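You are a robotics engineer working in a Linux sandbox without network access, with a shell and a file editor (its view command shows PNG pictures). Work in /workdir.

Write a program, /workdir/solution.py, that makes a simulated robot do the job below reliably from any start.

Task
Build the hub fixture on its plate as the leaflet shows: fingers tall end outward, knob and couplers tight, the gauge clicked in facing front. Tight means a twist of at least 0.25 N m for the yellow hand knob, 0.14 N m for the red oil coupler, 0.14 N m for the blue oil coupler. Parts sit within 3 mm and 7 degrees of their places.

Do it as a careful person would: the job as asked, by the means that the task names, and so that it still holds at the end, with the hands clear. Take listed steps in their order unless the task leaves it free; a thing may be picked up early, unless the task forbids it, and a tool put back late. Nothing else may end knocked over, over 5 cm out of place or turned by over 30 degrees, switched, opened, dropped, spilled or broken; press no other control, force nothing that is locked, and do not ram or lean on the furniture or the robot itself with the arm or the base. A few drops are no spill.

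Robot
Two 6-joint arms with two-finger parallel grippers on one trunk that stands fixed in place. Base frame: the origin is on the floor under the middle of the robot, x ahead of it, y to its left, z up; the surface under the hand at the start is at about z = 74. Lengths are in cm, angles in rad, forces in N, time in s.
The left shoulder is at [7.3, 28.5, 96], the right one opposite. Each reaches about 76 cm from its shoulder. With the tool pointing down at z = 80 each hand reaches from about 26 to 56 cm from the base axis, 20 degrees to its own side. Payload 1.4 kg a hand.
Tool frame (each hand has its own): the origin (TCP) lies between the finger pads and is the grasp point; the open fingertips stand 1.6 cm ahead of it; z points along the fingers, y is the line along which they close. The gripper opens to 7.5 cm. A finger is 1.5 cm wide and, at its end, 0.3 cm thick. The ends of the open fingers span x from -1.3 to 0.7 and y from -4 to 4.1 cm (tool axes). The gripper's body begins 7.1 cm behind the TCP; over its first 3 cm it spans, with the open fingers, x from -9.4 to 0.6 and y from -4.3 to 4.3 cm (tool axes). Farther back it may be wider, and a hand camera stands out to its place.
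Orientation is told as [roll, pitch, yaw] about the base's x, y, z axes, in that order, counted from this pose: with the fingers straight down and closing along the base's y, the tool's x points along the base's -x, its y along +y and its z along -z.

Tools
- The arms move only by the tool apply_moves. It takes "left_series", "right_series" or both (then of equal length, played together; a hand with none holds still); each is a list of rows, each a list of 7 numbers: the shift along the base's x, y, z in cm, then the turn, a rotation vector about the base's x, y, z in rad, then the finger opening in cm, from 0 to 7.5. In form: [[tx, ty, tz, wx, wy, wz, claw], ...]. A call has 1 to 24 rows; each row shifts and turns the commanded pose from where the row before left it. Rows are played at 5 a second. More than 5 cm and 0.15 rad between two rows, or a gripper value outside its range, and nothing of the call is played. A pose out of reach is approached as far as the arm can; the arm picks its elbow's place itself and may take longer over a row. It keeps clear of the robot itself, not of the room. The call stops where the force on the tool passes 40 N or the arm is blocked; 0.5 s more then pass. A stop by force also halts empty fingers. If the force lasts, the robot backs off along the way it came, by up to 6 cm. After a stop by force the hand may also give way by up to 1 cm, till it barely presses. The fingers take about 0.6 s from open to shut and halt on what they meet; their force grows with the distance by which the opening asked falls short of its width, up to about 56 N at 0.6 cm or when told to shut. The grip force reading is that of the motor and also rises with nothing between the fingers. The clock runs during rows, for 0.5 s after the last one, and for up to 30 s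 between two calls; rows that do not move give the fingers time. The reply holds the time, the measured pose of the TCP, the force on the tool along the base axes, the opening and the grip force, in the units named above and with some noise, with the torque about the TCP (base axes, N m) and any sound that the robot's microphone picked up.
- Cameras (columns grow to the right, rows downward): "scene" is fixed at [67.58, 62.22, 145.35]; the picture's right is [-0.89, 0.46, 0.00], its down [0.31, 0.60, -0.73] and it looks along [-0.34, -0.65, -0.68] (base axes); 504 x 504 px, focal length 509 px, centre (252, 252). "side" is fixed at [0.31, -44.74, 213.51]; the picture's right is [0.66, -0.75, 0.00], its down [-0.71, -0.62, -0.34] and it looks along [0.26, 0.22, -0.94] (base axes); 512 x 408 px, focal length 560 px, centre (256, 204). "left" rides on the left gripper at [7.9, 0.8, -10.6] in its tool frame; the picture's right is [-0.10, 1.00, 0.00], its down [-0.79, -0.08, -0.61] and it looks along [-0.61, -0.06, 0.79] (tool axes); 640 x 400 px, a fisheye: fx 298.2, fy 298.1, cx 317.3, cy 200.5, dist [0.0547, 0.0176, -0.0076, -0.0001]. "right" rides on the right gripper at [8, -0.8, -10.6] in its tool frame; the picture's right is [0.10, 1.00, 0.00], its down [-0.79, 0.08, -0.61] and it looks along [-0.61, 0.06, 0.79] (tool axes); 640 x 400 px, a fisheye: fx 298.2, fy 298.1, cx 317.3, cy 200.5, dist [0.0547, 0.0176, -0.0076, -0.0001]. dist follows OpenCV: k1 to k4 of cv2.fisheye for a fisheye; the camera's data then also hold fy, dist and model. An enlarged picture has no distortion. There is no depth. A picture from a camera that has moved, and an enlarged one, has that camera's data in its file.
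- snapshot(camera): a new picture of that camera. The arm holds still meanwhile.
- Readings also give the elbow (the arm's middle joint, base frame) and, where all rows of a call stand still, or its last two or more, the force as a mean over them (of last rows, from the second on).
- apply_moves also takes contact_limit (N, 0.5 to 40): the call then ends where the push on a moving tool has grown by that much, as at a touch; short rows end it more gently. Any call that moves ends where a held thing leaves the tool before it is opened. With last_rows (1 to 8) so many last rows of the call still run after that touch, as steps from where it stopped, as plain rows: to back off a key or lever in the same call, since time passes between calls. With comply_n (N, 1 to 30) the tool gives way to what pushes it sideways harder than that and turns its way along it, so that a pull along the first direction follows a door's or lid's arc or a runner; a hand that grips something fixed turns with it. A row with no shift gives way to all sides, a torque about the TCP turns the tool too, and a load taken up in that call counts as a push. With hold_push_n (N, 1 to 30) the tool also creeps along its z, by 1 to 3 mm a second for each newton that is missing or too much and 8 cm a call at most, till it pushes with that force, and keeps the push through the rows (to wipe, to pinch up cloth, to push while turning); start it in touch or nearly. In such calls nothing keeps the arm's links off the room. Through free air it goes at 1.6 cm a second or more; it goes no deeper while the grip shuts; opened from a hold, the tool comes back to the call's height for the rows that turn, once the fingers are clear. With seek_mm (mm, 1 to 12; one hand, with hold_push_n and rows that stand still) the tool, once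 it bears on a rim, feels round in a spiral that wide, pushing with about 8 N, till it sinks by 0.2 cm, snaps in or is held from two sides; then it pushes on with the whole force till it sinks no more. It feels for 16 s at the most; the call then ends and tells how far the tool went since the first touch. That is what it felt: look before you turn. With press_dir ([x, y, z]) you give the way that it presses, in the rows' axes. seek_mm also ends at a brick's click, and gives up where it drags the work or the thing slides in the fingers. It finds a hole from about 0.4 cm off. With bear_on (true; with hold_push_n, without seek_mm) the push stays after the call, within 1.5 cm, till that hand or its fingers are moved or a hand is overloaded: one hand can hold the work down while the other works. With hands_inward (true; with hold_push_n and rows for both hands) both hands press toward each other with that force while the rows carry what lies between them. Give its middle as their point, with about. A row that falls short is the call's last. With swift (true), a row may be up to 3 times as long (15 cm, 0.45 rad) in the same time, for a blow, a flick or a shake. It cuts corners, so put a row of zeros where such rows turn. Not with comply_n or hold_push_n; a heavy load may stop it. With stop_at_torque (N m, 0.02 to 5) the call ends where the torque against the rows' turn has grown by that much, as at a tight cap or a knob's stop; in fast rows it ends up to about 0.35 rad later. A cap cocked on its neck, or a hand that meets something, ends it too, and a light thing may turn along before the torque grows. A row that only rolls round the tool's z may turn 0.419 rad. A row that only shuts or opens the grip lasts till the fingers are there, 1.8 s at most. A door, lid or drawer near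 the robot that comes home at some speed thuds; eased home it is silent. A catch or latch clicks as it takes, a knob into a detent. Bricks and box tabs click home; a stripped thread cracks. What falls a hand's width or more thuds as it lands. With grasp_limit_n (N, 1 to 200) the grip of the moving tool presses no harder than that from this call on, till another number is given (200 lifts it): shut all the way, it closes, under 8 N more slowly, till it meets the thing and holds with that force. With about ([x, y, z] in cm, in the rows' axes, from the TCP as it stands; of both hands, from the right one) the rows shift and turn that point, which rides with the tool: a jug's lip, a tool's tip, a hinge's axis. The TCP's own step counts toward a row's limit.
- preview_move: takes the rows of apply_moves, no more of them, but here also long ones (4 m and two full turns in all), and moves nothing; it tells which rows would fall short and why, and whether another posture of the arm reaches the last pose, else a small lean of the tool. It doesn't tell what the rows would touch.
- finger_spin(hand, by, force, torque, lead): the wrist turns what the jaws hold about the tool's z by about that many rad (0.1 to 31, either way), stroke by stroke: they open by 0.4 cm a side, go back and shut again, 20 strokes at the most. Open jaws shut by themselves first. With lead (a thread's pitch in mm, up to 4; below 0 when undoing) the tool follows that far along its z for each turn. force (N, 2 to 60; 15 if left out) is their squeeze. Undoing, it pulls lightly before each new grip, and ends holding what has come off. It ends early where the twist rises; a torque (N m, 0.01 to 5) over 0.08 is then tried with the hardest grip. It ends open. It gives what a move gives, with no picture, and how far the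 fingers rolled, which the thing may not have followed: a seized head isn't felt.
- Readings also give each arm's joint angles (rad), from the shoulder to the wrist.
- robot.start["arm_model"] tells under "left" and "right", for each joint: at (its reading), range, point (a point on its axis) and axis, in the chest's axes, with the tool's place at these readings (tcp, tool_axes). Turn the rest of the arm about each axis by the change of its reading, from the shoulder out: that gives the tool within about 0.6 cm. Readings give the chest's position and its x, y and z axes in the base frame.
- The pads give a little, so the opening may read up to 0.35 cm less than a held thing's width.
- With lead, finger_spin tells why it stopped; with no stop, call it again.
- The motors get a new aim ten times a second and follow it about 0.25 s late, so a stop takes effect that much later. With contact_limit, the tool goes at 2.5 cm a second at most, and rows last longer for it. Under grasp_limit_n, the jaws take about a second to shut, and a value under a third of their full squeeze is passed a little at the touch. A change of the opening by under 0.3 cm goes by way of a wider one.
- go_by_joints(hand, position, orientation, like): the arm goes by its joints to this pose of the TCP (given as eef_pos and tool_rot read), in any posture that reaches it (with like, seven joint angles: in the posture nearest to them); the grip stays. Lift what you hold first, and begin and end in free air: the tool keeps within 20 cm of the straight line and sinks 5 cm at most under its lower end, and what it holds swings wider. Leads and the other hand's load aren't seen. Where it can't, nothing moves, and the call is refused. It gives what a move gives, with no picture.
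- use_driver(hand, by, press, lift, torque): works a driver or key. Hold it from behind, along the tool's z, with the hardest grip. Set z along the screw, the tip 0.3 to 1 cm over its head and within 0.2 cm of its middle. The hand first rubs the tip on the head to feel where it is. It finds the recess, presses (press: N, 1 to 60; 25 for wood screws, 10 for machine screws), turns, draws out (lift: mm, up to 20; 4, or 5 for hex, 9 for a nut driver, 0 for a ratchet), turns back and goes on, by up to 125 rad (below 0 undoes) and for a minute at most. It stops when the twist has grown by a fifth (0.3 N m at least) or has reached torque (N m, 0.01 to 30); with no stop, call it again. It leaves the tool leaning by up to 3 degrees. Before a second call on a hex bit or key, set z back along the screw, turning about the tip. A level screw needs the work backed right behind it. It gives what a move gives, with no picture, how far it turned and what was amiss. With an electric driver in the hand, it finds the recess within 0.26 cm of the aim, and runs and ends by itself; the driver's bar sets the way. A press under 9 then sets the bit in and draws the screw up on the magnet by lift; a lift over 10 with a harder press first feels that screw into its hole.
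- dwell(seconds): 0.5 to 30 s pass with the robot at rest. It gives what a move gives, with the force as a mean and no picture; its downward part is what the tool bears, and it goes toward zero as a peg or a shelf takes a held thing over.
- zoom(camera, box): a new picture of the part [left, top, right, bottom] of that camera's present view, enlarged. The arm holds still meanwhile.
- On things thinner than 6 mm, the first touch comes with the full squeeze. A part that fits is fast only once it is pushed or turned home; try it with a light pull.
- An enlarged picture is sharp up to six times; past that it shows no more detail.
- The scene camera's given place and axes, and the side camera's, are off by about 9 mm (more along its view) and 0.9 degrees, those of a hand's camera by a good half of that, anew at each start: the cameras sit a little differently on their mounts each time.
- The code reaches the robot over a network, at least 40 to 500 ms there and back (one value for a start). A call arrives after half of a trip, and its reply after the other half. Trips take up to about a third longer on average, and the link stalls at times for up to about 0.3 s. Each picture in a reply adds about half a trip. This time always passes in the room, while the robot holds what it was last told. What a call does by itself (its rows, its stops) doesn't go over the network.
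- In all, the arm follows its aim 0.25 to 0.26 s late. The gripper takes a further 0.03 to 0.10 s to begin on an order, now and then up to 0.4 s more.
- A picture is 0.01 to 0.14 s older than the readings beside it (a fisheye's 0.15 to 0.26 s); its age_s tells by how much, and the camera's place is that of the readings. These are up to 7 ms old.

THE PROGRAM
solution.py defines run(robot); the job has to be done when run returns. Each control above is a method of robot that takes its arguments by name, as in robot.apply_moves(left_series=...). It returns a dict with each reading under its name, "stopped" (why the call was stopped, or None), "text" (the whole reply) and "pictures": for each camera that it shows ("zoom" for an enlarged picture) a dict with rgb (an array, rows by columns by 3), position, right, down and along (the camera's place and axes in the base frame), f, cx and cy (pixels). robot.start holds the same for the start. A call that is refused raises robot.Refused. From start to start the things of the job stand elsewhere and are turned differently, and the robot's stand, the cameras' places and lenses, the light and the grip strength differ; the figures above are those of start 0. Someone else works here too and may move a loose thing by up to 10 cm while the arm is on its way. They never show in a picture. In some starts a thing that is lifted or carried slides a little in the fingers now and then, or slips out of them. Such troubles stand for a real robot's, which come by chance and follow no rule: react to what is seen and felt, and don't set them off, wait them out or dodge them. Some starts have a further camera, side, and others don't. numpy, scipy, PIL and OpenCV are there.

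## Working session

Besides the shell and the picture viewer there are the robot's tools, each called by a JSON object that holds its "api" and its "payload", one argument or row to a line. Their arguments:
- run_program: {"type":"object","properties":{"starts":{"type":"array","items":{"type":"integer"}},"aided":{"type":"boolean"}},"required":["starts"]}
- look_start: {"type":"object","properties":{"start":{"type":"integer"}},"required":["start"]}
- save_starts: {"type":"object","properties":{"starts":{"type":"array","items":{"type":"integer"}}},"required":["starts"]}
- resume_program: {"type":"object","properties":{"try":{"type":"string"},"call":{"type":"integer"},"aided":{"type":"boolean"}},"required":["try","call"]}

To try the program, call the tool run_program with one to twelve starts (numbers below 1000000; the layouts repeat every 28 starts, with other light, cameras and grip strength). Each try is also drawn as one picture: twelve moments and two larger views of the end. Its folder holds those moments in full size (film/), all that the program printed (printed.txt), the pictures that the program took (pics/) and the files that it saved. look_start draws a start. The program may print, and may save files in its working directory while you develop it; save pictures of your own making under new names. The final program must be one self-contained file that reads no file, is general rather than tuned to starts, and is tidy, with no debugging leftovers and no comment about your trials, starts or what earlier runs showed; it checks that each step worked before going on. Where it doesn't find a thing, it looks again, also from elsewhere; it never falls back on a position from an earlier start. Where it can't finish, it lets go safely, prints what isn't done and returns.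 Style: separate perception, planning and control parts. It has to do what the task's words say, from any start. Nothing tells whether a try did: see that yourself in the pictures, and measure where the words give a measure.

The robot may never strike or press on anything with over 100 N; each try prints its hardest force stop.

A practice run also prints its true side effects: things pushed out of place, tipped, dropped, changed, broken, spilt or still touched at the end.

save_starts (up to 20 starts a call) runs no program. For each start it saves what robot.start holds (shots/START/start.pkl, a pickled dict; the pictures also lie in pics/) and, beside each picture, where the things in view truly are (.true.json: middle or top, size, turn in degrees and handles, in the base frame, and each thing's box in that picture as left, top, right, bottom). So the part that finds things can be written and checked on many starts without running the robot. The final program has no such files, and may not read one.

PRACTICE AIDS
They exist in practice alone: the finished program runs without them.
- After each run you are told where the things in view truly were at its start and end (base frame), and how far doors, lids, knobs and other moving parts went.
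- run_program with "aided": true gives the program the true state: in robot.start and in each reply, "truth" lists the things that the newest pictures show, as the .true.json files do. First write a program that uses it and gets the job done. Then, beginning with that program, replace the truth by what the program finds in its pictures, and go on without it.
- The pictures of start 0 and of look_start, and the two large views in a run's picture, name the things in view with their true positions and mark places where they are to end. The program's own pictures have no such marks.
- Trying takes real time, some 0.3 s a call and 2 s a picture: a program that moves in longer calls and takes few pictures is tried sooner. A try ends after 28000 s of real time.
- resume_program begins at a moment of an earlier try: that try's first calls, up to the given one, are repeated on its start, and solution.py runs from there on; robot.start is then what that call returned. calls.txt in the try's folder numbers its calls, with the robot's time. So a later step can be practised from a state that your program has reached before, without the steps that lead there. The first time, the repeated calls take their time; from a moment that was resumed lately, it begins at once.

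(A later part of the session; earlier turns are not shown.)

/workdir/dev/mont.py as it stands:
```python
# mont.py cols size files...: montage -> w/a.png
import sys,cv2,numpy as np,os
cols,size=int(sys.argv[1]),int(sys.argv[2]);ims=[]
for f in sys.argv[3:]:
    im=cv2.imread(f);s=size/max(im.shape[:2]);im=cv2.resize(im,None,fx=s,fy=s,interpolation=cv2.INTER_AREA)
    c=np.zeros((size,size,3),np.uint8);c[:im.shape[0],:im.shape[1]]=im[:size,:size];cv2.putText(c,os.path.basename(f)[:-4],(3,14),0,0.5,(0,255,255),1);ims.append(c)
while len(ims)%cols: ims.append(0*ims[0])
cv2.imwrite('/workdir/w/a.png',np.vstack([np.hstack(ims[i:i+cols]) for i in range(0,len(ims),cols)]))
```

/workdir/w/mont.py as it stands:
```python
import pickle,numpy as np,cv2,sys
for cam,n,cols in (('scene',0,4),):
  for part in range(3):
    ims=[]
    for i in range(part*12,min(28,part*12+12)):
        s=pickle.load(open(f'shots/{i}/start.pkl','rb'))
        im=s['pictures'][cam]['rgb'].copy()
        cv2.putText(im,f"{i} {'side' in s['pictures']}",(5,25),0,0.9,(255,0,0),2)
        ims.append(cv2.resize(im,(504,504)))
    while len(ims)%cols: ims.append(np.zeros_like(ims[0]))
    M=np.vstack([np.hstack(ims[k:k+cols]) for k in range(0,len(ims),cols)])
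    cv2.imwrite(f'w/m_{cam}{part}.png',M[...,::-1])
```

View /workdir/w/a.png

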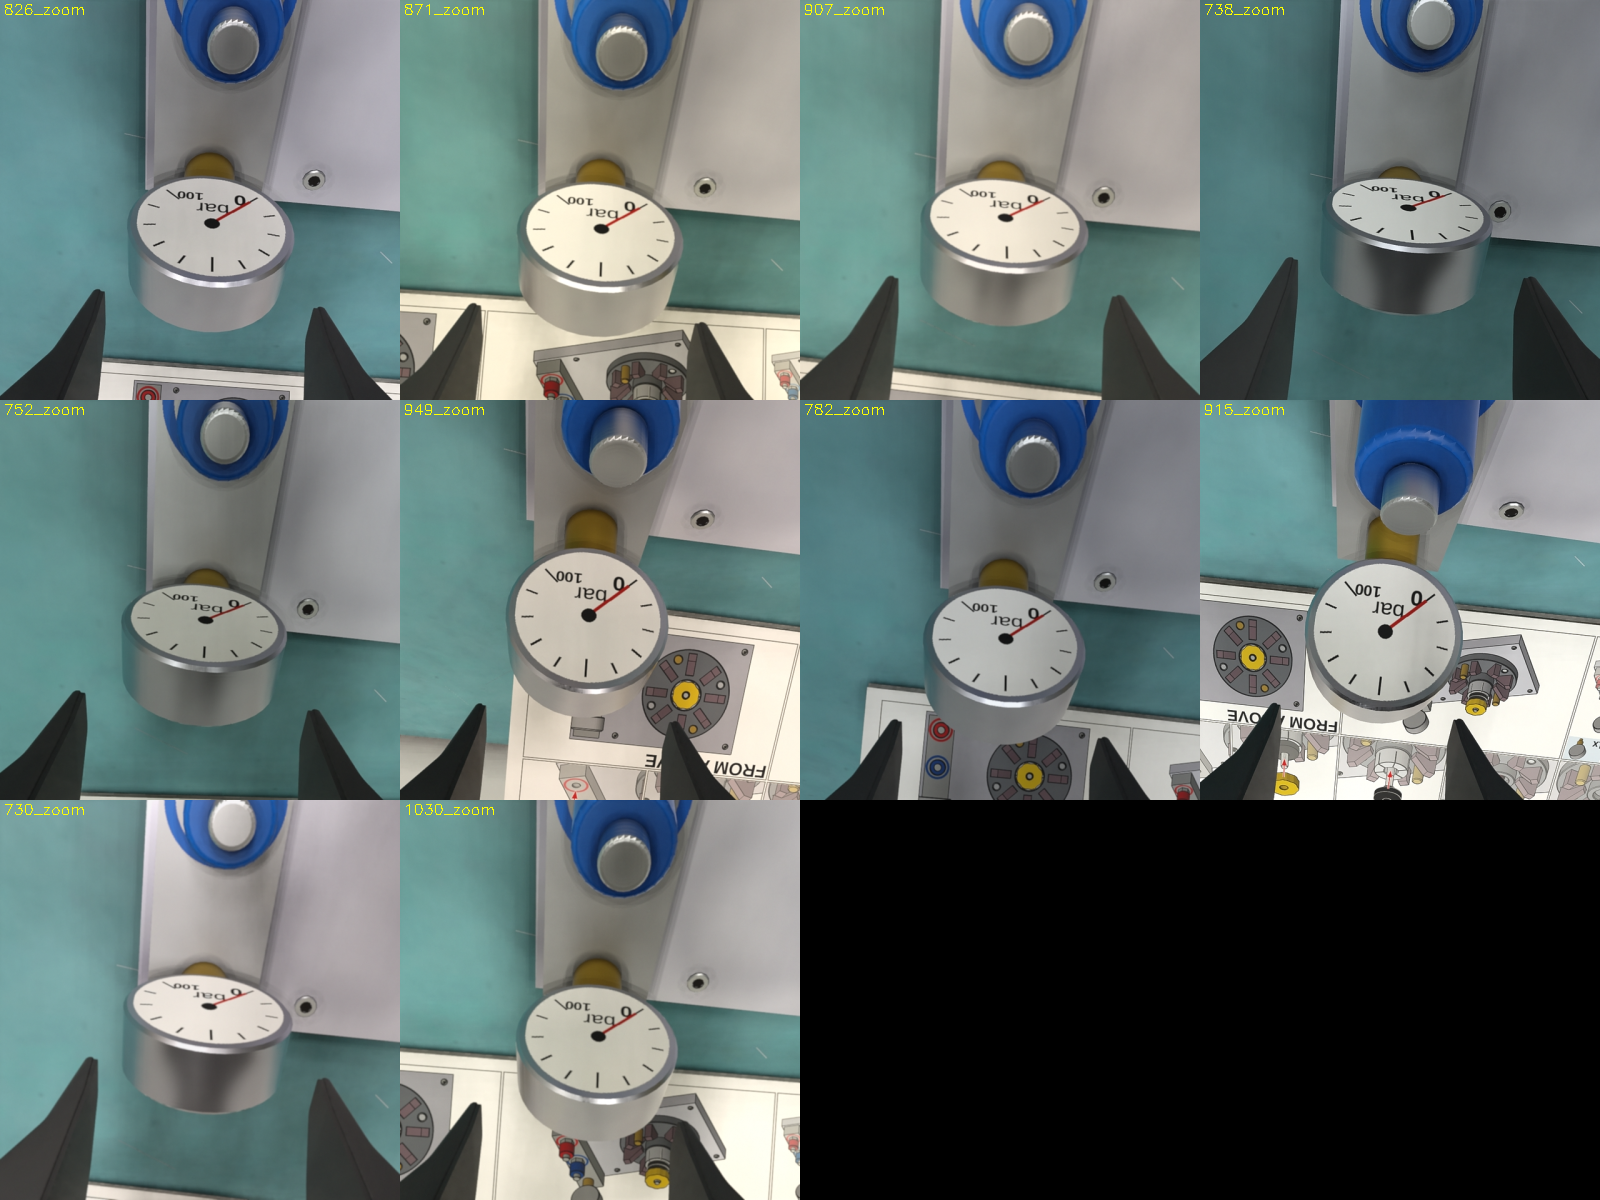

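```bash
cd /workdir && rm -rf runs/r058_start191 && cp -r src w/src_ctx17c && python dev/clean.py | grep -v "unused local" | cut -c1-150 && python -c "
import solution; print('imports')" && cp solution.py w/final_v2.py && md5sum solution.py
```

```text
2901 lines; longest [(120, 1410), (120, 1746), (120, 1795), (120, 2052), (120, 2621)] over 120: 0
unused globals ['POCKET_MIDDLE']
attrs only stored []
suspicious ['self._tone = cv2.GaussianBlur(np.log(self.rgb.astype(np.float32) + 24), (0, 0), ', 'red, green, blue = cv2.split(cv2.GaussianBlur(np.log(
imports
99e61c41f30e4a1d6567e26f0396eb48  solution.py
```

{"api": "run_program", "payload": {
  "starts": [194,195,196,197,198,199,200,201,202,203,204,205]
}}

```text
start 194: the program ran to its end; ended at 1674 s after 755 calls; force stops 0; side effects: none; picture: runs/061_start194/film.png
truly, at the start (base frame, cm): steel dowel middle [44.9, -44.8, 75.4], turned -103.0 degrees; brass stop pin middle [39.1, -35.0, 75.8], turned -177.0 degrees; steel dowel middle [32.5, -34.1, 75.4], turned 17.0 degrees; brass stop pin middle [56.3, -43.7, 75.8], turned 20.0 degrees; grey fixture body middle [57.4, -4.4, 75.6], turned 51.0 degrees; rest finger middle [59.3, -39.8, 75.7], turned 35.0 degrees; rest finger middle [44.7, -49.8, 75.7], turned -36.0 degrees; rest finger middle [50.8, -46.3, 75.7], turned 30.0 degrees; rest finger middle [42.6, -57.6, 75.7], turned 13.0 degrees; rest finger middle [64.9, -38.5, 75.7], turned 21.0 degrees; rest finger middle [59.7, -49.8, 75.7], turned 9.0 degrees; rest finger middle [65.6, -45.5, 75.7], turned -8.0 degrees; rest finger middle [48.1, -61.3, 75.7], turned -12.0 degrees; red spring middle [31.8, -26.5, 75.1], turned 160.0 degrees; slotted collet middle [41.1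, -18.3, 75.7], turned 119.0 degrees; black spreader cone middle [42.3, -6.2, 75.2], turned 105.0 degrees
truly, at the end (base frame, cm): steel dowel middle [54.6, -26.1, 76.0], turned -169.0 degrees; brass stop pin middle [47.3, -23.1, 78.5], turned 153.0 degrees; steel dowel middle [50.4, -15.9, 76.0], turned 34.0 degrees; brass stop pin middle [57.5, -18.9, 78.5], turned -26.0 degrees; grey fixture body middle [52.4, -21.0, 77.6], turned 90.0 degrees; rest finger middle [47.9, -21.0, 78.3], turned 180.0 degrees; rest finger middle [57.0, -21.0, 78.3], turned 0.0 degrees; rest finger middle [52.5, -16.4, 78.3], turned 89.0 degrees; rest finger middle [55.7, -24.2, 78.3], turned -45.0 degrees; rest finger middle [52.4, -25.6, 78.3], turned -90.0 degrees; rest finger middle [49.2, -17.8, 78.3], turned 135.0 degrees; rest finger middle [49.2, -24.3, 78.3], turned -135.0 degrees; rest finger middle [55.7, -17.7, 78.3], turned 44.0 degrees; red spring middle [52.5, -21.0, 79.5], turned 161.0 degrees; slotted collet middle [52.4, -21.0, 80.1], turned 134.0 degrees; black spreader cone middle [52.5, -20.9, 81.9], turned 81.0 degrees
cone: stopped in row 6 (right hand): the held thing left the tool; the commanded pose is now the measured one
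knob tightened to 0.48 N m
red coupler tightened to 0.40 N m
blue coupler tightened to 0.44 N m
the fixture is built

start 195: the program ran to its end; ended at 1551 s after 737 calls; force stops 0; side effects: none; picture: runs/061_start195/film.png
truly, at the start (base frame, cm): steel dowel middle [30.6, -5.4, 75.4], turned -132.0 degrees; brass stop pin middle [50.5, 14.4, 75.8], turned -109.0 degrees; steel dowel middle [31.9, -26.8, 75.4], turned 89.0 degrees; brass stop pin middle [40.2, -16.3, 75.8], turned -144.0 degrees; grey fixture body middle [63.4, 10.7, 75.6], turned 178.0 degrees; rest finger middle [48.4, -28.3, 75.7], turned 29.0 degrees; rest finger middle [42.6, -22.9, 75.7], turned -28.0 degrees; rest finger middle [43.2, -26.8, 75.7], turned 0.0 degrees; rest finger middle [37.8, -46.2, 75.7], turned -6.0 degrees; rest finger middle [53.7, -29.6, 75.7], turned 18.0 degrees; rest finger middle [49.3, -23.9, 75.7], turned -8.0 degrees; rest finger middle [44.9, -34.6, 75.7], turned 16.0 degrees; rest finger middle [63.0, -45.6, 75.7], turned -26.0 degrees; red spring middle [37.1, 20.9, 75.1], turned -6.0 degrees; slotted collet middle [35.5, 28.5, 75.7], turned 94.0 degrees; black spreader cone middle [39.8, 15.4, 75.2], turned 19.0 degrees
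truly, at the end (base frame, cm): steel dowel middle [54.6, -11.1, 76.0], turned -163.0 degrees; brass stop pin middle [47.4, -8.1, 78.5], turned -154.0 degrees; steel dowel middle [50.4, -0.9, 76.0], turned 120.0 degrees; brass stop pin middle [57.6, -3.9, 78.5], turned -144.0 degrees; grey fixture body middle [52.5, -6.0, 77.6], turned 90.0 degrees; rest finger middle [52.5, -10.5, 78.3], turned -90.0 degrees; rest finger middle [49.2, -9.3, 78.3], turned -135.0 degrees; rest finger middle [57.1, -6.0, 78.3], turned 0.0 degrees; rest finger middle [55.6, -9.2, 78.3], turned -45.0 degrees; rest finger middle [55.8, -2.7, 78.3], turned 45.0 degrees; rest finger middle [47.9, -6.0, 78.3], turned -180.0 degrees; rest finger middle [52.5, -1.4, 78.3], turned 90.0 degrees; rest finger middle [49.2, -2.8, 78.3], turned 135.0 degrees; red spring middle [52.5, -5.9, 79.5], turned -34.0 degrees; slotted collet middle [52.5, -6.0, 80.1], turned 79.0 degrees; black spreader cone middle [52.5, -6.0, 81.9], turned -11.0 degrees
knob tightened to 0.52 N m
red coupler tightened to 0.54 N m
blue coupler tightened to 0.32 N m
the fixture is built

start 196: the program ran to its end; ended at 2139 s after 900 calls; force stops 0; side effects: none; picture: runs/061_start196/film.png
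truly, at the start (base frame, cm): steel dowel middle [28.8, 6.6, 75.4], turned -17.0 degrees; brass stop pin middle [45.6, -33.4, 75.8], turned -6.0 degrees; steel dowel middle [22.0, -18.0, 75.4], turned -93.0 degrees; brass stop pin middle [30.8, -23.5, 75.8], turned 180.0 degrees; grey fixture body middle [48.6, 5.1, 75.6], turned -166.0 degrees; rest finger middle [34.0, -31.8, 75.7], turned 1.0 degrees; rest finger middle [33.2, -36.9, 75.7], turned -18.0 degrees; rest finger middle [39.8, -36.3, 75.7], turned 3.0 degrees; rest finger middle [40.5, -43.6, 75.7], turned -32.0 degrees; rest finger middle [55.4, -23.9, 75.7], turned -10.0 degrees; rest finger middle [50.1, -37.9, 75.7], turned -26.0 degrees; rest finger middle [58.2, -37.8, 75.7], turned 16.0 degrees; rest finger middle [49.3, -47.5, 75.7], turned -27.0 degrees; red spring middle [33.0, 10.3, 75.1], turned 8.0 degrees; slotted collet middle [50.1, 30.3, 75.7], turned 132.0 degrees; black spreader cone middle [23.1, -9.5, 75.2], turned -97.0 degrees
truly, at the end (base frame, cm): steel dowel middle [44.6, -16.1, 76.0], turned -77.0 degrees; brass stop pin middle [37.4, -13.1, 78.5], turned 115.0 degrees; steel dowel middle [40.4, -5.9, 76.0], turned -62.0 degrees; brass stop pin middle [47.6, -8.9, 78.5], turned 179.0 degrees; grey fixture body middle [42.5, -11.0, 77.6], turned 90.0 degrees; rest finger middle [45.8, -7.7, 78.3], turned 44.0 degrees; rest finger middle [47.1, -11.0, 78.3], turned 0.0 degrees; rest finger middle [42.5, -15.5, 78.3], turned -91.0 degrees; rest finger middle [45.7, -14.2, 78.3], turned -45.0 degrees; rest finger middle [39.3, -14.2, 78.3], turned -135.0 degrees; rest finger middle [42.5, -6.4, 78.3], turned 90.0 degrees; rest finger middle [38.0, -11.0, 78.3], turned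 180.0 degrees; rest finger middle [39.3, -7.8, 78.3], turned 135.0 degrees; red spring middle [42.5, -11.0, 79.5], turned 12.0 degrees; slotted collet middle [42.5, -11.0, 80.1], turned 85.0 degrees; black spreader cone middle [42.5, -11.0, 81.9], turned -157.0 degrees
spring: the spring is not between the pads
spring: the spring is not where it was
knob tightened to 0.58 N m
red coupler tightened to 0.40 N m
blue coupler tightened to 0.30 N m
gauge: the gauge does not go in
gauge: the gauge is not in the hand as it should be
the gauge is not in the hand as it should be
the fixture is built

start 197: the program ran to its end; ended at 1580 s after 748 calls; force stops 0; side effects: none; picture: runs/061_start197/film.png
truly, at the start (base frame, cm): steel dowel middle [20.8, -3.5, 75.4], turned -152.0 degrees; brass stop pin middle [32.6, -14.7, 75.8], turned 115.0 degrees; steel dowel middle [30.5, 11.3, 75.4], turned -81.0 degrees; brass stop pin middle [39.7, -35.3, 75.8], turned 21.0 degrees; grey fixture body middle [48.8, 5.1, 75.6], turned 118.0 degrees; rest finger middle [38.8, -39.0, 75.7], turned 28.0 degrees; rest finger middle [33.8, -37.4, 75.7], turned 9.0 degrees; rest finger middle [37.7, -48.3, 75.7], turned -37.0 degrees; rest finger middle [43.9, -57.7, 75.7], turned 12.0 degrees; rest finger middle [44.3, -34.3, 75.7], turned 27.0 degrees; rest finger middle [38.5, -43.5, 75.7], turned -5.0 degrees; rest finger middle [46.5, -46.4, 75.7], turned 8.0 degrees; rest finger middle [57.4, -54.0, 75.7], turned 36.0 degrees; red spring middle [32.2, -20.2, 75.1], turned 140.0 degrees; slotted collet middle [31.1, 18.5, 75.7], turned -128.0 degrees; black spreader cone middle [31.0, -0.7, 75.2], turned 158.0 degrees
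truly, at the end (base frame, cm): steel dowel middle [44.6, -21.1, 76.0], turned -167.0 degrees; brass stop pin middle [47.6, -13.8, 78.5], turned 25.0 degrees; steel dowel middle [40.4, -10.9, 76.0], turned -113.0 degrees; brass stop pin middle [37.4, -18.1, 78.5], turned 22.0 degrees; grey fixture body middle [42.5, -16.0, 77.6], turned 90.0 degrees; rest finger middle [39.3, -12.8, 78.3], turned 136.0 degrees; rest finger middle [45.8, -19.1, 78.3], turned -45.0 degrees; rest finger middle [47.0, -16.0, 78.3], turned 0.0 degrees; rest finger middle [42.6, -20.5, 78.3], turned -90.0 degrees; rest finger middle [38.0, -16.0, 78.3], turned -180.0 degrees; rest finger middle [45.7, -12.7, 78.3], turned 45.0 degrees; rest finger middle [42.5, -11.5, 78.3], turned 90.0 degrees; rest finger middle [39.3, -19.2, 78.3], turned -135.0 degrees; red spring middle [42.5, -16.0, 79.5], turned 155.0 degrees; slotted collet middle [42.5, -16.0, 80.1], turned 179.0 degrees; black spreader cone middle [42.5, -16.0, 81.9], turned 128.0 degrees
finger: the finger cannot be put there as it is held
finger: the fingers do not get round the finger
finger: the fingers do not get round the finger
finger: the fingers do not get round the finger
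finger: the finger is not in the hand as it should be
collet: the collet is not where it was
cone: stopped in row 3 (right hand): the held thing left the tool; the commanded pose is now the measured one
knob tightened to 0.52 N m
red coupler tightened to 0.34 N m
blue coupler tightened to 0.28 N m
the fixture is built

start 198: the program ran to its end; ended at 1407 s after 708 calls; force stops 0; side effects: none; picture: runs/061_start198/film.png
truly, at the start (base frame, cm): steel dowel middle [44.7, 27.8, 75.4], turned -58.0 degrees; brass stop pin middle [57.2, -22.0, 75.8], turned 54.0 degrees; steel dowel middle [41.7, 12.5, 75.4], turned -115.0 degrees; brass stop pin middle [38.7, -34.1, 75.8], turned 176.0 degrees; grey fixture body middle [56.2, 13.6, 75.6], turned -56.0 degrees; rest finger middle [57.0, -30.2, 75.7], turned -6.0 degrees; rest finger middle [44.8, -34.7, 75.7], turned -36.0 degrees; rest finger middle [39.1, -40.6, 75.7], turned 6.0 degrees; rest finger middle [41.6, -46.7, 75.7], turned 9.0 degrees; rest finger middle [49.5, -27.1, 75.7], turned 11.0 degrees; rest finger middle [55.5, -35.1, 75.7], turned -10.0 degrees; rest finger middle [61.1, -26.8, 75.7], turned 19.0 degrees; rest finger middle [60.8, -40.7, 75.7], turned -18.0 degrees; red spring middle [36.1, -1.7, 75.1], turned -121.0 degrees; slotted collet middle [36.4, 9.5, 75.7], turned -81.0 degrees; black spreader cone middle [52.6, 36.0, 75.2], turned 93.0 degrees
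truly, at the end (base frame, cm): steel dowel middle [45.4, -0.9, 76.0], turned 5.0 degrees; brass stop pin middle [42.4, -8.1, 78.5], turned 175.0 degrees; steel dowel middle [49.6, -11.1, 76.0], turned -146.0 degrees; brass stop pin middle [52.6, -3.9, 78.5], turned -79.0 degrees; grey fixture body middle [47.5, -6.0, 77.6], turned -90.0 degrees; rest finger middle [50.7, -2.8, 78.3], turned 45.0 degrees; rest finger middle [47.5, -10.5, 78.3], turned -90.0 degrees; rest finger middle [50.7, -9.2, 78.3], turned -45.0 degrees; rest finger middle [47.5, -1.5, 78.3], turned 90.0 degrees; rest finger middle [44.3, -2.8, 78.3], turned 135.0 degrees; rest finger middle [52.0, -6.0, 78.3], turned 0.0 degrees; rest finger middle [44.3, -9.2, 78.3], turned -135.0 degrees; rest finger middle [43.0, -6.0, 78.3], turned -179.0 degrees; red spring middle [47.5, -6.0, 79.5], turned -123.0 degrees; slotted collet middle [47.5, -6.0, 80.1], turned -109.0 degrees; black spreader cone middle [47.5, -6.0, 81.9], turned 33.0 degrees
knob tightened to 0.47 N m
red coupler tightened to 0.48 N m
blue coupler tightened to 0.37 N m
the fixture is built

start 199: the program ran to its end; ended at 1539 s after 796 calls; force stops 0; side effects: none; picture: runs/061_start199/film.png
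truly, at the start (base frame, cm): steel dowel middle [51.0, -36.9, 75.4], turned -47.0 degrees; brass stop pin middle [26.6, -9.8, 75.8], turned -72.0 degrees; steel dowel middle [27.4, -33.8, 75.4], turned 62.0 degrees; brass stop pin middle [59.4, -22.1, 75.8], turned 155.0 degrees; grey fixture body middle [56.7, 4.2, 75.6], turned -117.0 degrees; rest finger middle [42.0, -39.2, 75.7], turned 15.0 degrees; rest finger middle [42.6, -44.3, 75.7], turned 3.0 degrees; rest finger middle [41.5, -48.0, 75.7], turned 2.0 degrees; rest finger middle [42.7, -57.6, 75.7], turned 28.0 degrees; rest finger middle [63.2, -30.3, 75.7], turned -32.0 degrees; rest finger middle [49.2, -41.0, 75.7], turned -5.0 degrees; rest finger middle [58.2, -43.1, 75.7], turned -4.0 degrees; rest finger middle [52.6, -47.9, 75.7], turned 13.0 degrees; red spring middle [42.2, 21.4, 75.1], turned 80.0 degrees; slotted collet middle [34.6, 25.1, 75.7], turned 83.0 degrees; black spreader cone middle [27.9, -0.1, 75.2], turned -92.0 degrees
truly, at the end (base frame, cm): steel dowel middle [45.4, -10.9, 76.0], turned -15.0 degrees; brass stop pin middle [42.4, -18.1, 78.5], turned -25.0 degrees; brass stop pin middle [52.5, -13.8, 78.5], turned 84.0 degrees; grey fixture body middle [47.5, -16.0, 77.6], turned -90.0 degrees; rest finger middle [50.7, -19.2, 78.3], turned -45.0 degrees; rest finger middle [50.6, -12.7, 78.3], turned 45.0 degrees; rest finger middle [47.5, -11.4, 78.3], turned 90.0 degrees; rest finger middle [47.5, -20.6, 78.3], turned -90.0 degrees; rest finger middle [42.9, -16.0, 78.3], turned -180.0 degrees; rest finger middle [52.0, -16.0, 78.3], turned 0.0 degrees; rest finger middle [44.3, -19.2, 78.3], turned -135.0 degrees; rest finger middle [44.3, -12.8, 78.3],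 turned 135.0 degrees; red spring middle [47.4, -16.0, 79.5], turned 50.0 degrees; slotted collet middle [47.5, -16.0, 80.1], turned 21.0 degrees; black spreader cone middle [47.5, -16.0, 81.9], turned -137.0 degrees; yellow hand knob middle [47.5, -16.0, 84.0], turned 101.0 degrees
body: stopped in row 7 (right hand): the held thing left the tool; the commanded pose is now the measured one
collet: the fingers do not get round the collet
knob: the knob is not between the pads
knob: the knob is not where it was
knob tightened to 0.51 N m
red coupler tightened to 0.30 N m
blue coupler tightened to 0.35 N m
the fixture is built

start 200: the program ran to its end; ended at 1573 s after 803 calls; force stops 0; side effects: none; picture: runs/061_start200/film.png
truly, at the start (base frame, cm): steel dowel middle [31.8, 4.0, 75.4], turned -31.0 degrees; brass stop pin middle [34.7, 23.0, 75.8], turned 113.0 degrees; steel dowel middle [41.7, -14.6, 75.4], turned 122.0 degrees; brass stop pin middle [36.1, 27.1, 75.8], turned -161.0 degrees; grey fixture body middle [60.8, 20.5, 75.6], turned 89.0 degrees; rest finger middle [46.1, -15.7, 75.7], turned 22.0 degrees; rest finger middle [47.7, -24.7, 75.7], turned 2.0 degrees; rest finger middle [57.9, -15.1, 75.7], turned 41.0 degrees; rest finger middle [61.4, -30.6, 75.7], turned 44.0 degrees; rest finger middle [51.0, -17.6, 75.7], turned 20.0 degrees; rest finger middle [64.2, -25.4, 75.7], turned -6.0 degrees; rest finger middle [67.3, -18.5, 75.7], turned 35.0 degrees; rest finger middle [48.4, -30.0, 75.7], turned -27.0 degrees; red spring middle [49.4, 17.7, 75.1], turned 147.0 degrees; slotted collet middle [61.6, 34.6, 75.7], turned 160.0 degrees; black spreader cone middle [39.9, 38.2, 75.2], turned -112.0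 degrees
truly, at the end (base frame, cm): steel dowel middle [50.4, 9.1, 76.0], turned 84.0 degrees; brass stop pin middle [57.6, 6.2, 78.5], turned 69.0 degrees; steel dowel middle [54.6, -1.1, 76.0], turned 124.0 degrees; brass stop pin middle [47.4, 1.9, 78.5], turned 138.0 degrees; grey fixture body middle [52.5, 4.0, 77.6], turned 90.0 degrees; rest finger middle [55.8, 0.8, 78.3], turned -45.0 degrees; rest finger middle [55.7, 7.2, 78.3], turned 45.0 degrees; rest finger middle [52.5, 8.6, 78.3], turned 90.0 degrees; rest finger middle [47.9, 4.0, 78.3], turned 180.0 degrees; rest finger middle [57.1, 4.0, 78.3], turned 0.0 degrees; rest finger middle [49.3, 7.2, 78.3], turned 135.0 degrees; rest finger middle [49.2, 0.8, 78.3], turned -135.0 degrees; rest finger middle [52.5, -0.5, 78.3], turned -90.0 degrees; red spring middle [52.5, 4.0, 79.5], turned 133.0 degrees; slotted collet middle [52.5, 4.0, 80.1], turned 130.0 degrees; black spreader cone middle [52.5, 4.0, 81.9], turned -157.0 degrees
knob tightened to 0.54 N m
red coupler tightened to 0.37 N m
blue coupler tightened to 0.46 N m
the fixture is built

start 201: the program ran to its end; ended at 1883 s after 989 calls; force stops 0; side effects: none; picture: runs/061_start201/film.png
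truly, at the start (base frame, cm): steel dowel middle [35.7, 39.6, 75.4], turned -167.0 degrees; brass stop pin middle [33.7, 21.6, 75.8], turned 156.0 degrees; steel dowel middle [31.8, 5.3, 75.4], turned -164.0 degrees; brass stop pin middle [66.7, -5.2, 75.8], turned -32.0 degrees; grey fixture body middle [61.3, 28.0, 75.6], turned -91.0 degrees; rest finger middle [48.5, -14.0, 75.7], turned 7.0 degrees; rest finger middle [50.4, -23.8, 75.7], turned -33.0 degrees; rest finger middle [48.8, -29.2, 75.7], turned 6.0 degrees; rest finger middle [44.1, -20.4, 75.7], turned 27.0 degrees; rest finger middle [53.3, -18.9, 75.7], turned 23.0 degrees; rest finger middle [44.1, -25.3, 75.7], turned 31.0 degrees; rest finger middle [56.2, -26.4, 75.7], turned 1.0 degrees; rest finger middle [59.5, -23.0, 75.7], turned -25.0 degrees; red spring middle [42.0, -4.2, 75.1], turned 63.0 degrees; slotted collet middle [48.1, 19.6, 75.7], turned 174.0 degrees; black spreader cone middle [41.0, 20.9, 75.2], turned -6.0 degrees
truly, at the end (base frame, cm): steel dowel middle [50.4, 9.1, 76.0], turned 177.0 degrees; brass stop pin middle [57.6, 6.1, 78.5], turned 110.0 degrees; steel dowel middle [54.6, -1.1, 76.0], turned 168.0 degrees; brass stop pin middle [47.4, 1.8, 78.5], turned -46.0 degrees; grey fixture body middle [52.5, 4.0, 77.6], turned -90.0 degrees; rest finger middle [47.9, 4.0, 78.3], turned 180.0 degrees; rest finger middle [57.0, 3.9, 78.3], turned 0.0 degrees; rest finger middle [49.3, 7.2, 78.3], turned 135.0 degrees; rest finger middle [55.7, 0.7, 78.3], turned -45.0 degrees; rest finger middle [52.5, -0.7, 78.3], turned -90.0 degrees; rest finger middle [52.5, 8.5, 78.3], turned 90.0 degrees; rest finger middle [55.7, 7.3, 78.3], turned 45.0 degrees; rest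 finger middle [49.3, 0.8, 78.3], turned -135.0 degrees; red spring middle [52.5, 4.0, 79.5], turned 50.0 degrees; slotted collet middle [52.5, 4.0, 80.1], turned 159.0 degrees; black spreader cone middle [52.5, 4.0, 81.9], turned -22.0 degrees
finger: the fingers do not get round the finger
finger: the fingers do not get round the finger
spring: the spring cannot be put there as it is held
knob tightened to 0.46 N m
red coupler tightened to 0.44 N m
blue coupler tightened to 0.38 N m
the fixture is built

start 202: the program ran to its end; ended at 2063 s after 829 calls; force stops 0; side effects: none; picture: runs/061_start202/film.png
truly, at the start (base frame, cm): steel dowel middle [47.1, -13.0, 75.4], turned 23.0 degrees; brass stop pin middle [19.2, -20.5, 75.8], turned 76.0 degrees; steel dowel middle [16.8, 0.0, 75.4], turned -94.0 degrees; brass stop pin middle [29.2, -55.9, 75.8], turned 142.0 degrees; grey fixture body middle [42.2, 7.0, 75.6], turned -7.0 degrees; rest finger middle [29.5, -30.9, 75.7], turned 27.0 degrees; rest finger middle [35.5, -38.3, 75.7], turned -28.0 degrees; rest finger middle [26.9, -42.8, 75.7], turned -12.0 degrees; rest finger middle [26.5, -48.4, 75.7], turned -2.0 degrees; rest finger middle [37.0, -33.4, 75.7], turned 7.0 degrees; rest finger middle [48.8, -33.3, 75.7], turned -23.0 degrees; rest finger middle [29.8, -37.8, 75.7], turned -15.0 degrees; rest finger middle [44.2, -51.8, 75.7], turned 35.0 degrees; red spring middle [47.4, -23.4, 75.1], turned 95.0 degrees; slotted collet middle [24.2, 23.6, 75.7], turned 11.0 degrees; black spreader cone middle [23.6, 14.7, 75.2], turned -4.0 degrees
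truly, at the end (base frame, cm): steel dowel middle [39.6, -16.1, 76.0], turned 36.0 degrees; brass stop pin middle [32.4, -13.2, 78.5], turned 151.0 degrees; steel dowel middle [35.4, -5.9, 76.0], turned 12.0 degrees; brass stop pin middle [42.5, -8.9, 78.5], turned -51.0 degrees; grey fixture body middle [37.4, -11.0, 77.6], turned -90.0 degrees; rest finger middle [32.9, -11.0, 78.3], turned 180.0 degrees; rest finger middle [40.6, -7.8, 78.3], turned 45.0 degrees; rest finger middle [37.4, -15.6, 78.3], turned -90.0 degrees; rest finger middle [34.2, -7.8, 78.3], turned 135.0 degrees; rest finger middle [37.4, -6.5, 78.3], turned 90.0 degrees; rest finger middle [40.7, -14.2, 78.3], turned -45.0 degrees; rest finger middle [42.0, -11.0, 78.3], turned 0.0 degrees; rest finger middle [34.2, -14.3, 78.3], turned -135.0 degrees; red spring middle [37.4, -11.0, 79.5], turned 124.0 degrees; slotted collet middle [37.4, -11.0, 80.1], turned -43.0 degrees; black spreader cone middle [37.5, -11.0, 81.9], turned -50.0 degrees
knob tightened to 0.56 N m
red coupler tightened to 0.56 N m
blue coupler tightened to 0.44 N m
gauge: stopped in row 6 (right hand): the held thing left the tool; the commanded pose is now the measured one
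gauge: the gauge does not go in
the fixture is built

start 203: the program ran to its end; ended at 1648 s after 762 calls; force stops 0; side effects: none; picture: runs/061_start203/film.png
truly, at the start (base frame, cm): steel dowel middle [59.3, 3.9, 75.4], turned 4.0 degrees; brass stop pin middle [33.9, 26.6, 75.8], turned -154.0 degrees; steel dowel middle [38.9, 15.7, 75.4], turned -123.0 degrees; brass stop pin middle [30.8, -12.8, 75.8], turned -66.0 degrees; grey fixture body middle [55.9, 16.1, 75.6], turned -147.0 degrees; rest finger middle [37.5, -26.3, 75.7], turned 15.0 degrees; rest finger middle [43.4, -23.2, 75.7], turned -36.0 degrees; rest finger middle [38.2, -32.1, 75.7], turned -14.0 degrees; rest finger middle [56.6, -36.0, 75.7], turned 42.0 degrees; rest finger middle [58.3, -20.7, 75.7], turned -16.0 degrees; rest finger middle [60.8, -25.5, 75.7], turned 4.0 degrees; rest finger middle [54.8, -31.4, 75.7], turned 40.0 degrees; rest finger middle [38.8, -37.3, 75.7], turned -4.0 degrees; red spring middle [29.3, -3.2, 75.1], turned 117.0 degrees; slotted collet middle [31.1, 33.5, 75.7], turned 8.0 degrees; black spreader cone middle [41.2, 34.7, 75.2], turned -79.0 degrees
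truly, at the end (base frame, cm): steel dowel middle [45.4, 4.1, 76.0], turned 11.0 degrees; brass stop pin middle [42.4, -3.1, 78.5], turned 146.0 degrees; steel dowel middle [49.6, -6.1, 76.0], turned -147.0 degrees; brass stop pin middle [52.5, 1.1, 78.5], turned -66.0 degrees; grey fixture body middle [47.5, -1.0, 77.6], turned -90.0 degrees; rest finger middle [50.7, 2.3, 78.3], turned 45.0 degrees; rest finger middle [47.5, -5.6, 78.3], turned -90.0 degrees; rest finger middle [50.7, -4.2, 78.3], turned -44.0 degrees; rest finger middle [42.8, -1.0, 78.3], turned -180.0 degrees; rest finger middle [44.2, -4.2, 78.3], turned -134.0 degrees; rest finger middle [52.1, -1.0, 78.3], turned 1.0 degrees; rest finger middle [44.2, 2.3, 78.3], turned 135.0 degrees; rest finger middle [47.5, 3.6, 78.3], turned 91.0 degrees; red spring middle [47.4, -1.0, 79.5], turned 146.0 degrees; slotted collet middle [47.5, -1.0, 80.1], turned -52.0 degrees; black spreader cone middle [47.5, -0.9, 81.9], turned -127.0 degrees
finger: the finger does not sit in its place
knob tightened to 0.45 N m
red coupler tightened to 0.35 N m
blue coupler tightened to 0.28 N m
the fixture is built

start 204: the program ran to its end; ended at 1657 s after 899 calls; force stops 0; side effects: none; picture: runs/061_start204/film.png
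truly, at the start (base frame, cm): steel dowel middle [64.6, -1.8, 75.4], turned -90.0 degrees; brass stop pin middle [41.0, -23.5, 75.8], turned 144.0 degrees; steel dowel middle [31.2, -18.3, 75.4], turned -109.0 degrees; brass stop pin middle [66.2, -5.7, 75.8], turned -76.0 degrees; grey fixture body middle [49.9, 6.9, 75.6], turned 67.0 degrees; rest finger middle [60.9, -32.6, 75.7], turned -29.0 degrees; rest finger middle [54.1, -30.4, 75.7], turned -3.0 degrees; rest finger middle [49.9, -43.4, 75.7], turned -16.0 degrees; rest finger middle [44.9, -36.7, 75.7], turned 13.0 degrees; rest finger middle [44.5, -30.8, 75.7], turned 3.0 degrees; rest finger middle [62.6, -38.9, 75.7], turned -10.0 degrees; rest finger middle [56.3, -43.0, 75.7], turned -12.0 degrees; rest finger middle [56.5, -50.7, 75.7], turned 2.0 degrees; red spring middle [38.1, 5.1, 75.1], turned 84.0 degrees; slotted collet middle [31.9, -4.8, 75.7], turned -169.0 degrees; black spreader cone middle [39.4, 21.1, 75.2], turned 171.0 degrees
truly, at the end (base frame, cm): steel dowel middle [50.4, -5.9, 76.0], turned -77.0 degrees; brass stop pin middle [57.6, -8.9, 78.5], turned 144.0 degrees; steel dowel middle [54.6, -16.1, 76.0], turned -124.0 degrees; brass stop pin middle [47.4, -13.1, 78.5], turned 149.0 degrees; grey fixture body middle [52.5, -11.0, 77.6], turned 90.0 degrees; rest finger middle [49.2, -7.8, 78.3], turned 136.0 degrees; rest finger middle [47.9, -11.0, 78.3], turned -179.0 degrees; rest finger middle [52.5, -15.6, 78.3], turned -89.0 degrees; rest finger middle [55.7, -14.2, 78.3], turned -45.0 degrees; rest finger middle [55.7, -7.7, 78.3], turned 45.0 degrees; rest finger middle [49.2, -14.3, 78.3], turned -135.0 degrees; rest finger middle [57.0, -11.0, 78.3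], turned 0.0 degrees; rest finger middle [52.5, -6.4, 78.3], turned 90.0 degrees; red spring middle [52.4, -11.0, 79.5], turned 77.0 degrees; slotted collet middle [52.5, -11.0, 80.1], turned 176.0 degrees; black spreader cone middle [52.5, -11.0, 81.9], turned 142.0 degrees
finger: the finger is not in the hand as it should be
stopped in row 1 (right hand): the held thing left the tool; the commanded pose is now the measured one
knob tightened to 0.56 N m
red coupler tightened to 0.28 N m
blue coupler tightened to 0.41 N m
the fixture is built

start 205: the program crashed; ended at 215 s after 171 calls; force stops 0; side effects: none; picture: runs/061_start205/film.png
truly, at the start (base frame, cm): steel dowel middle [47.7, -6.3, 75.4], turned -54.0 degrees; brass stop pin middle [37.0, -22.0, 75.8], turned 107.0 degrees; steel dowel middle [48.4, -23.6, 75.4], turned 32.0 degrees; brass stop pin middle [59.3, -45.5, 75.8], turned 142.0 degrees; grey fixture body middle [62.5, 8.1, 75.6], turned -72.0 degrees; rest finger middle [54.7, -29.2, 75.7], turned 13.0 degrees; rest finger middle [64.3, -29.5, 75.7], turned -35.0 degrees; rest finger middle [55.5, -33.2, 75.7], turned 13.0 degrees; rest finger middle [54.9, -48.7, 75.7], turned 3.0 degrees; rest finger middle [55.3, -37.8, 75.7], turned 9.0 degrees; rest finger middle [65.3, -33.1, 75.7], turned 5.0 degrees; rest finger middle [49.1, -34.1, 75.7], turned -31.0 degrees; rest finger middle [67.3, -50.8, 75.7], turned -12.0 degrees; red spring middle [41.7, -24.4, 75.1], turned 69.0 degrees; slotted collet middle [60.2, 35.3, 75.7], turned -137.0 degrees; black spreader cone middle [43.2, 11.4, 75.2], turned -162.0 degrees
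truly, at the end (base frame, cm): steel dowel middle [59.6, -16.1, 76.0], turned -38.0 degrees; brass stop pin middle [37.0, -22.0, 75.8], turned 107.0 degrees; steel dowel middle [48.4, -23.6, 75.4], turned 32.0 degrees; brass stop pin middle [59.3, -45.5, 75.8], turned 142.0 degrees; grey fixture body middle [62.5, 8.1, 75.6], turned -72.0 degrees; rest finger middle [54.7, -29.2, 75.7], turned 13.0 degrees; rest finger middle [64.3, -29.5, 75.7], turned -35.0 degrees; rest finger middle [55.5, -33.2, 75.7], turned 13.0 degrees; rest finger middle [54.9, -48.7, 75.7], turned 3.0 degrees; rest finger middle [55.3, -37.8, 75.7], turned 9.0 degrees; rest finger middle [65.3, -33.1, 75.7], turned 5.0 degrees; rest finger middle [49.1, -34.1, 75.7], turned -31.0 degrees; rest finger middle [67.3, -50.8, 75.7], turned -12.0 degrees; red spring middle [41.7, -24.4, 75.1], turned 69.0 degrees; slotted collet middle [60.2, 35.3, 75.7], turned -137.0 degrees; black spreader cone middle [43.2, 11.4, 75.2], turned -162.0 degrees
Traceback (most recent call last):
  File "solution.py", line 2896, in run
    stage()
    ~~~~~^^
  File "solution.py", line 2876, in build
    self.step(kind)
    ~~~~~~~~~^^^^^^
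  File "solution.py", line 2865, in step
    self.advance(kind)
    ~~~~~~~~~~~~^^^^^^
  File "solution.py", line 2843, in advance
    move = self.plan(kind)
  File "solution.py", line 2804, in plan
    move = plan_move(self.arms, self.due(kind), Site(scene, kind, seat, seat=True, bold=bold), bold)
  File "solution.py", line 1772, in plan_move
    takes = source.holds(arms)
  File "solution.py", line 1657, in holds
    hold = self.hold(arm, grip, limit)
  File "solution.py", line 1618, in hold
    tilt = math.acos(min(1.0, -tool[2, 2]))
ValueError: math domain error
```

```bash
cd /workdir; grep -n "acos\|asin\|sqrt" src/*.py | grep -v "#D" | cut -c1-170; ls runs/061_start205/pics/*.png | sort -V | sed 's/.*\///; s/.png//' | tr '\n' ' '; python dev/mont.py 6 250 $(ls runs/061_start205/pics/*.png | sort -V | tail -24)
```

```text
src/a_geometry.py:68:    return math.acos(np.clip(frame[2, 2], -1, 1))
src/a_geometry.py:225:                angle = math.atan2(y, x) + sign * math.acos(min(1.0, max(-1.0, touch)))
src/b_models.py:174:    def basins(self):
src/b_models.py:176:        basins = []
src/b_models.py:183:                    basins.append((across, degrees, -back, forth))
src/b_models.py:184:        return basins
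src/b_models.py:188:        for across, degrees, _, _ in self.basins:
src/b_models.py:209:        rest = max((self.tipped(*basin[:2]) for basin in self.basins), key=lambda rest: rest[2, :3] @ frame[2, :3])
src/c_linkage.py:40:        self.straightest = FOREARM_BEND + 0.42 * math.sqrt(np.linalg.norm(self.trim) if self.trim.any() else 2.4)
src/c_linkage.py:56:        pitch, roll = math.atan2(wrist[0, 2], wrist[2, 2]), math.asin(min(1, max(-1, -wrist[1, 2])))
src/c_linkage.py:59:        fold = math.acos(min(1, max(-1, fold)))
src/d_edges.py:239:    across = np.sqrt(np.maximum(grain[..., 0] * (x * x - y * y) + grain[..., 1] * (2 * x * y), 0))
src/h_grasps.py:54:            tool = pose(middle, about_z(yaw) @ about_x(math.asin(way[2]))) @ pad_on((shift, 0, depth), 0, tilt)
src/h_grasps.py:121:            tilt = math.acos(min(1.0, -tool[2, 2]))
src/h_grasps.py:242:        for _, degrees, back, forth in (basin for basin in kind.basins if basin[0] == across):
src/m_screwing.py:170:            angle, radius = 2.4 * attempt, 0.06 * math.sqrt(max(0, attempt - 1))
000_left 000_right 000_scene 000_side 004_zoom 005_right 007_right 010_right 012_right 013_right 016_right 018_right 020_right 023_right 026_right 030_zoom 031_left 033_left 034_left 036_left 037_left 040_left 042_left 044_left 047_left 048_left 050_left 052_left 053_left 056_left 057_zoom 058_zoom 059_zoom 061_left 062_zoom 065_left 066_zoom 068_left 069_zoom 071_left 074_left 075_zoom 076_zoom 080_right 081_zoom 082_zoom 084_right 085_zoom 086_zoom 087_zoom 088_zoom 089_zoom 090_zoom 092_zoom 094_zoom 097_zoom 099_zoom 102_right 103_zoom 105_right 106_zoom 108_right 109_zoom 112_right 116_left 118_left 120_left 123_left 125_left 127_left 131_right 133_right 134_zoom 137_right 139_right 140_zoom 142_right 143_zoom 146_right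 149_left 152_left 153_left 155_left 157_left 159_left 162_left 165_right 167_right 170_right 172_right 173_zoom 175_right 176_zoom 178_right 181_zoom 186_zoom 190_zoom 198_zoom 
```

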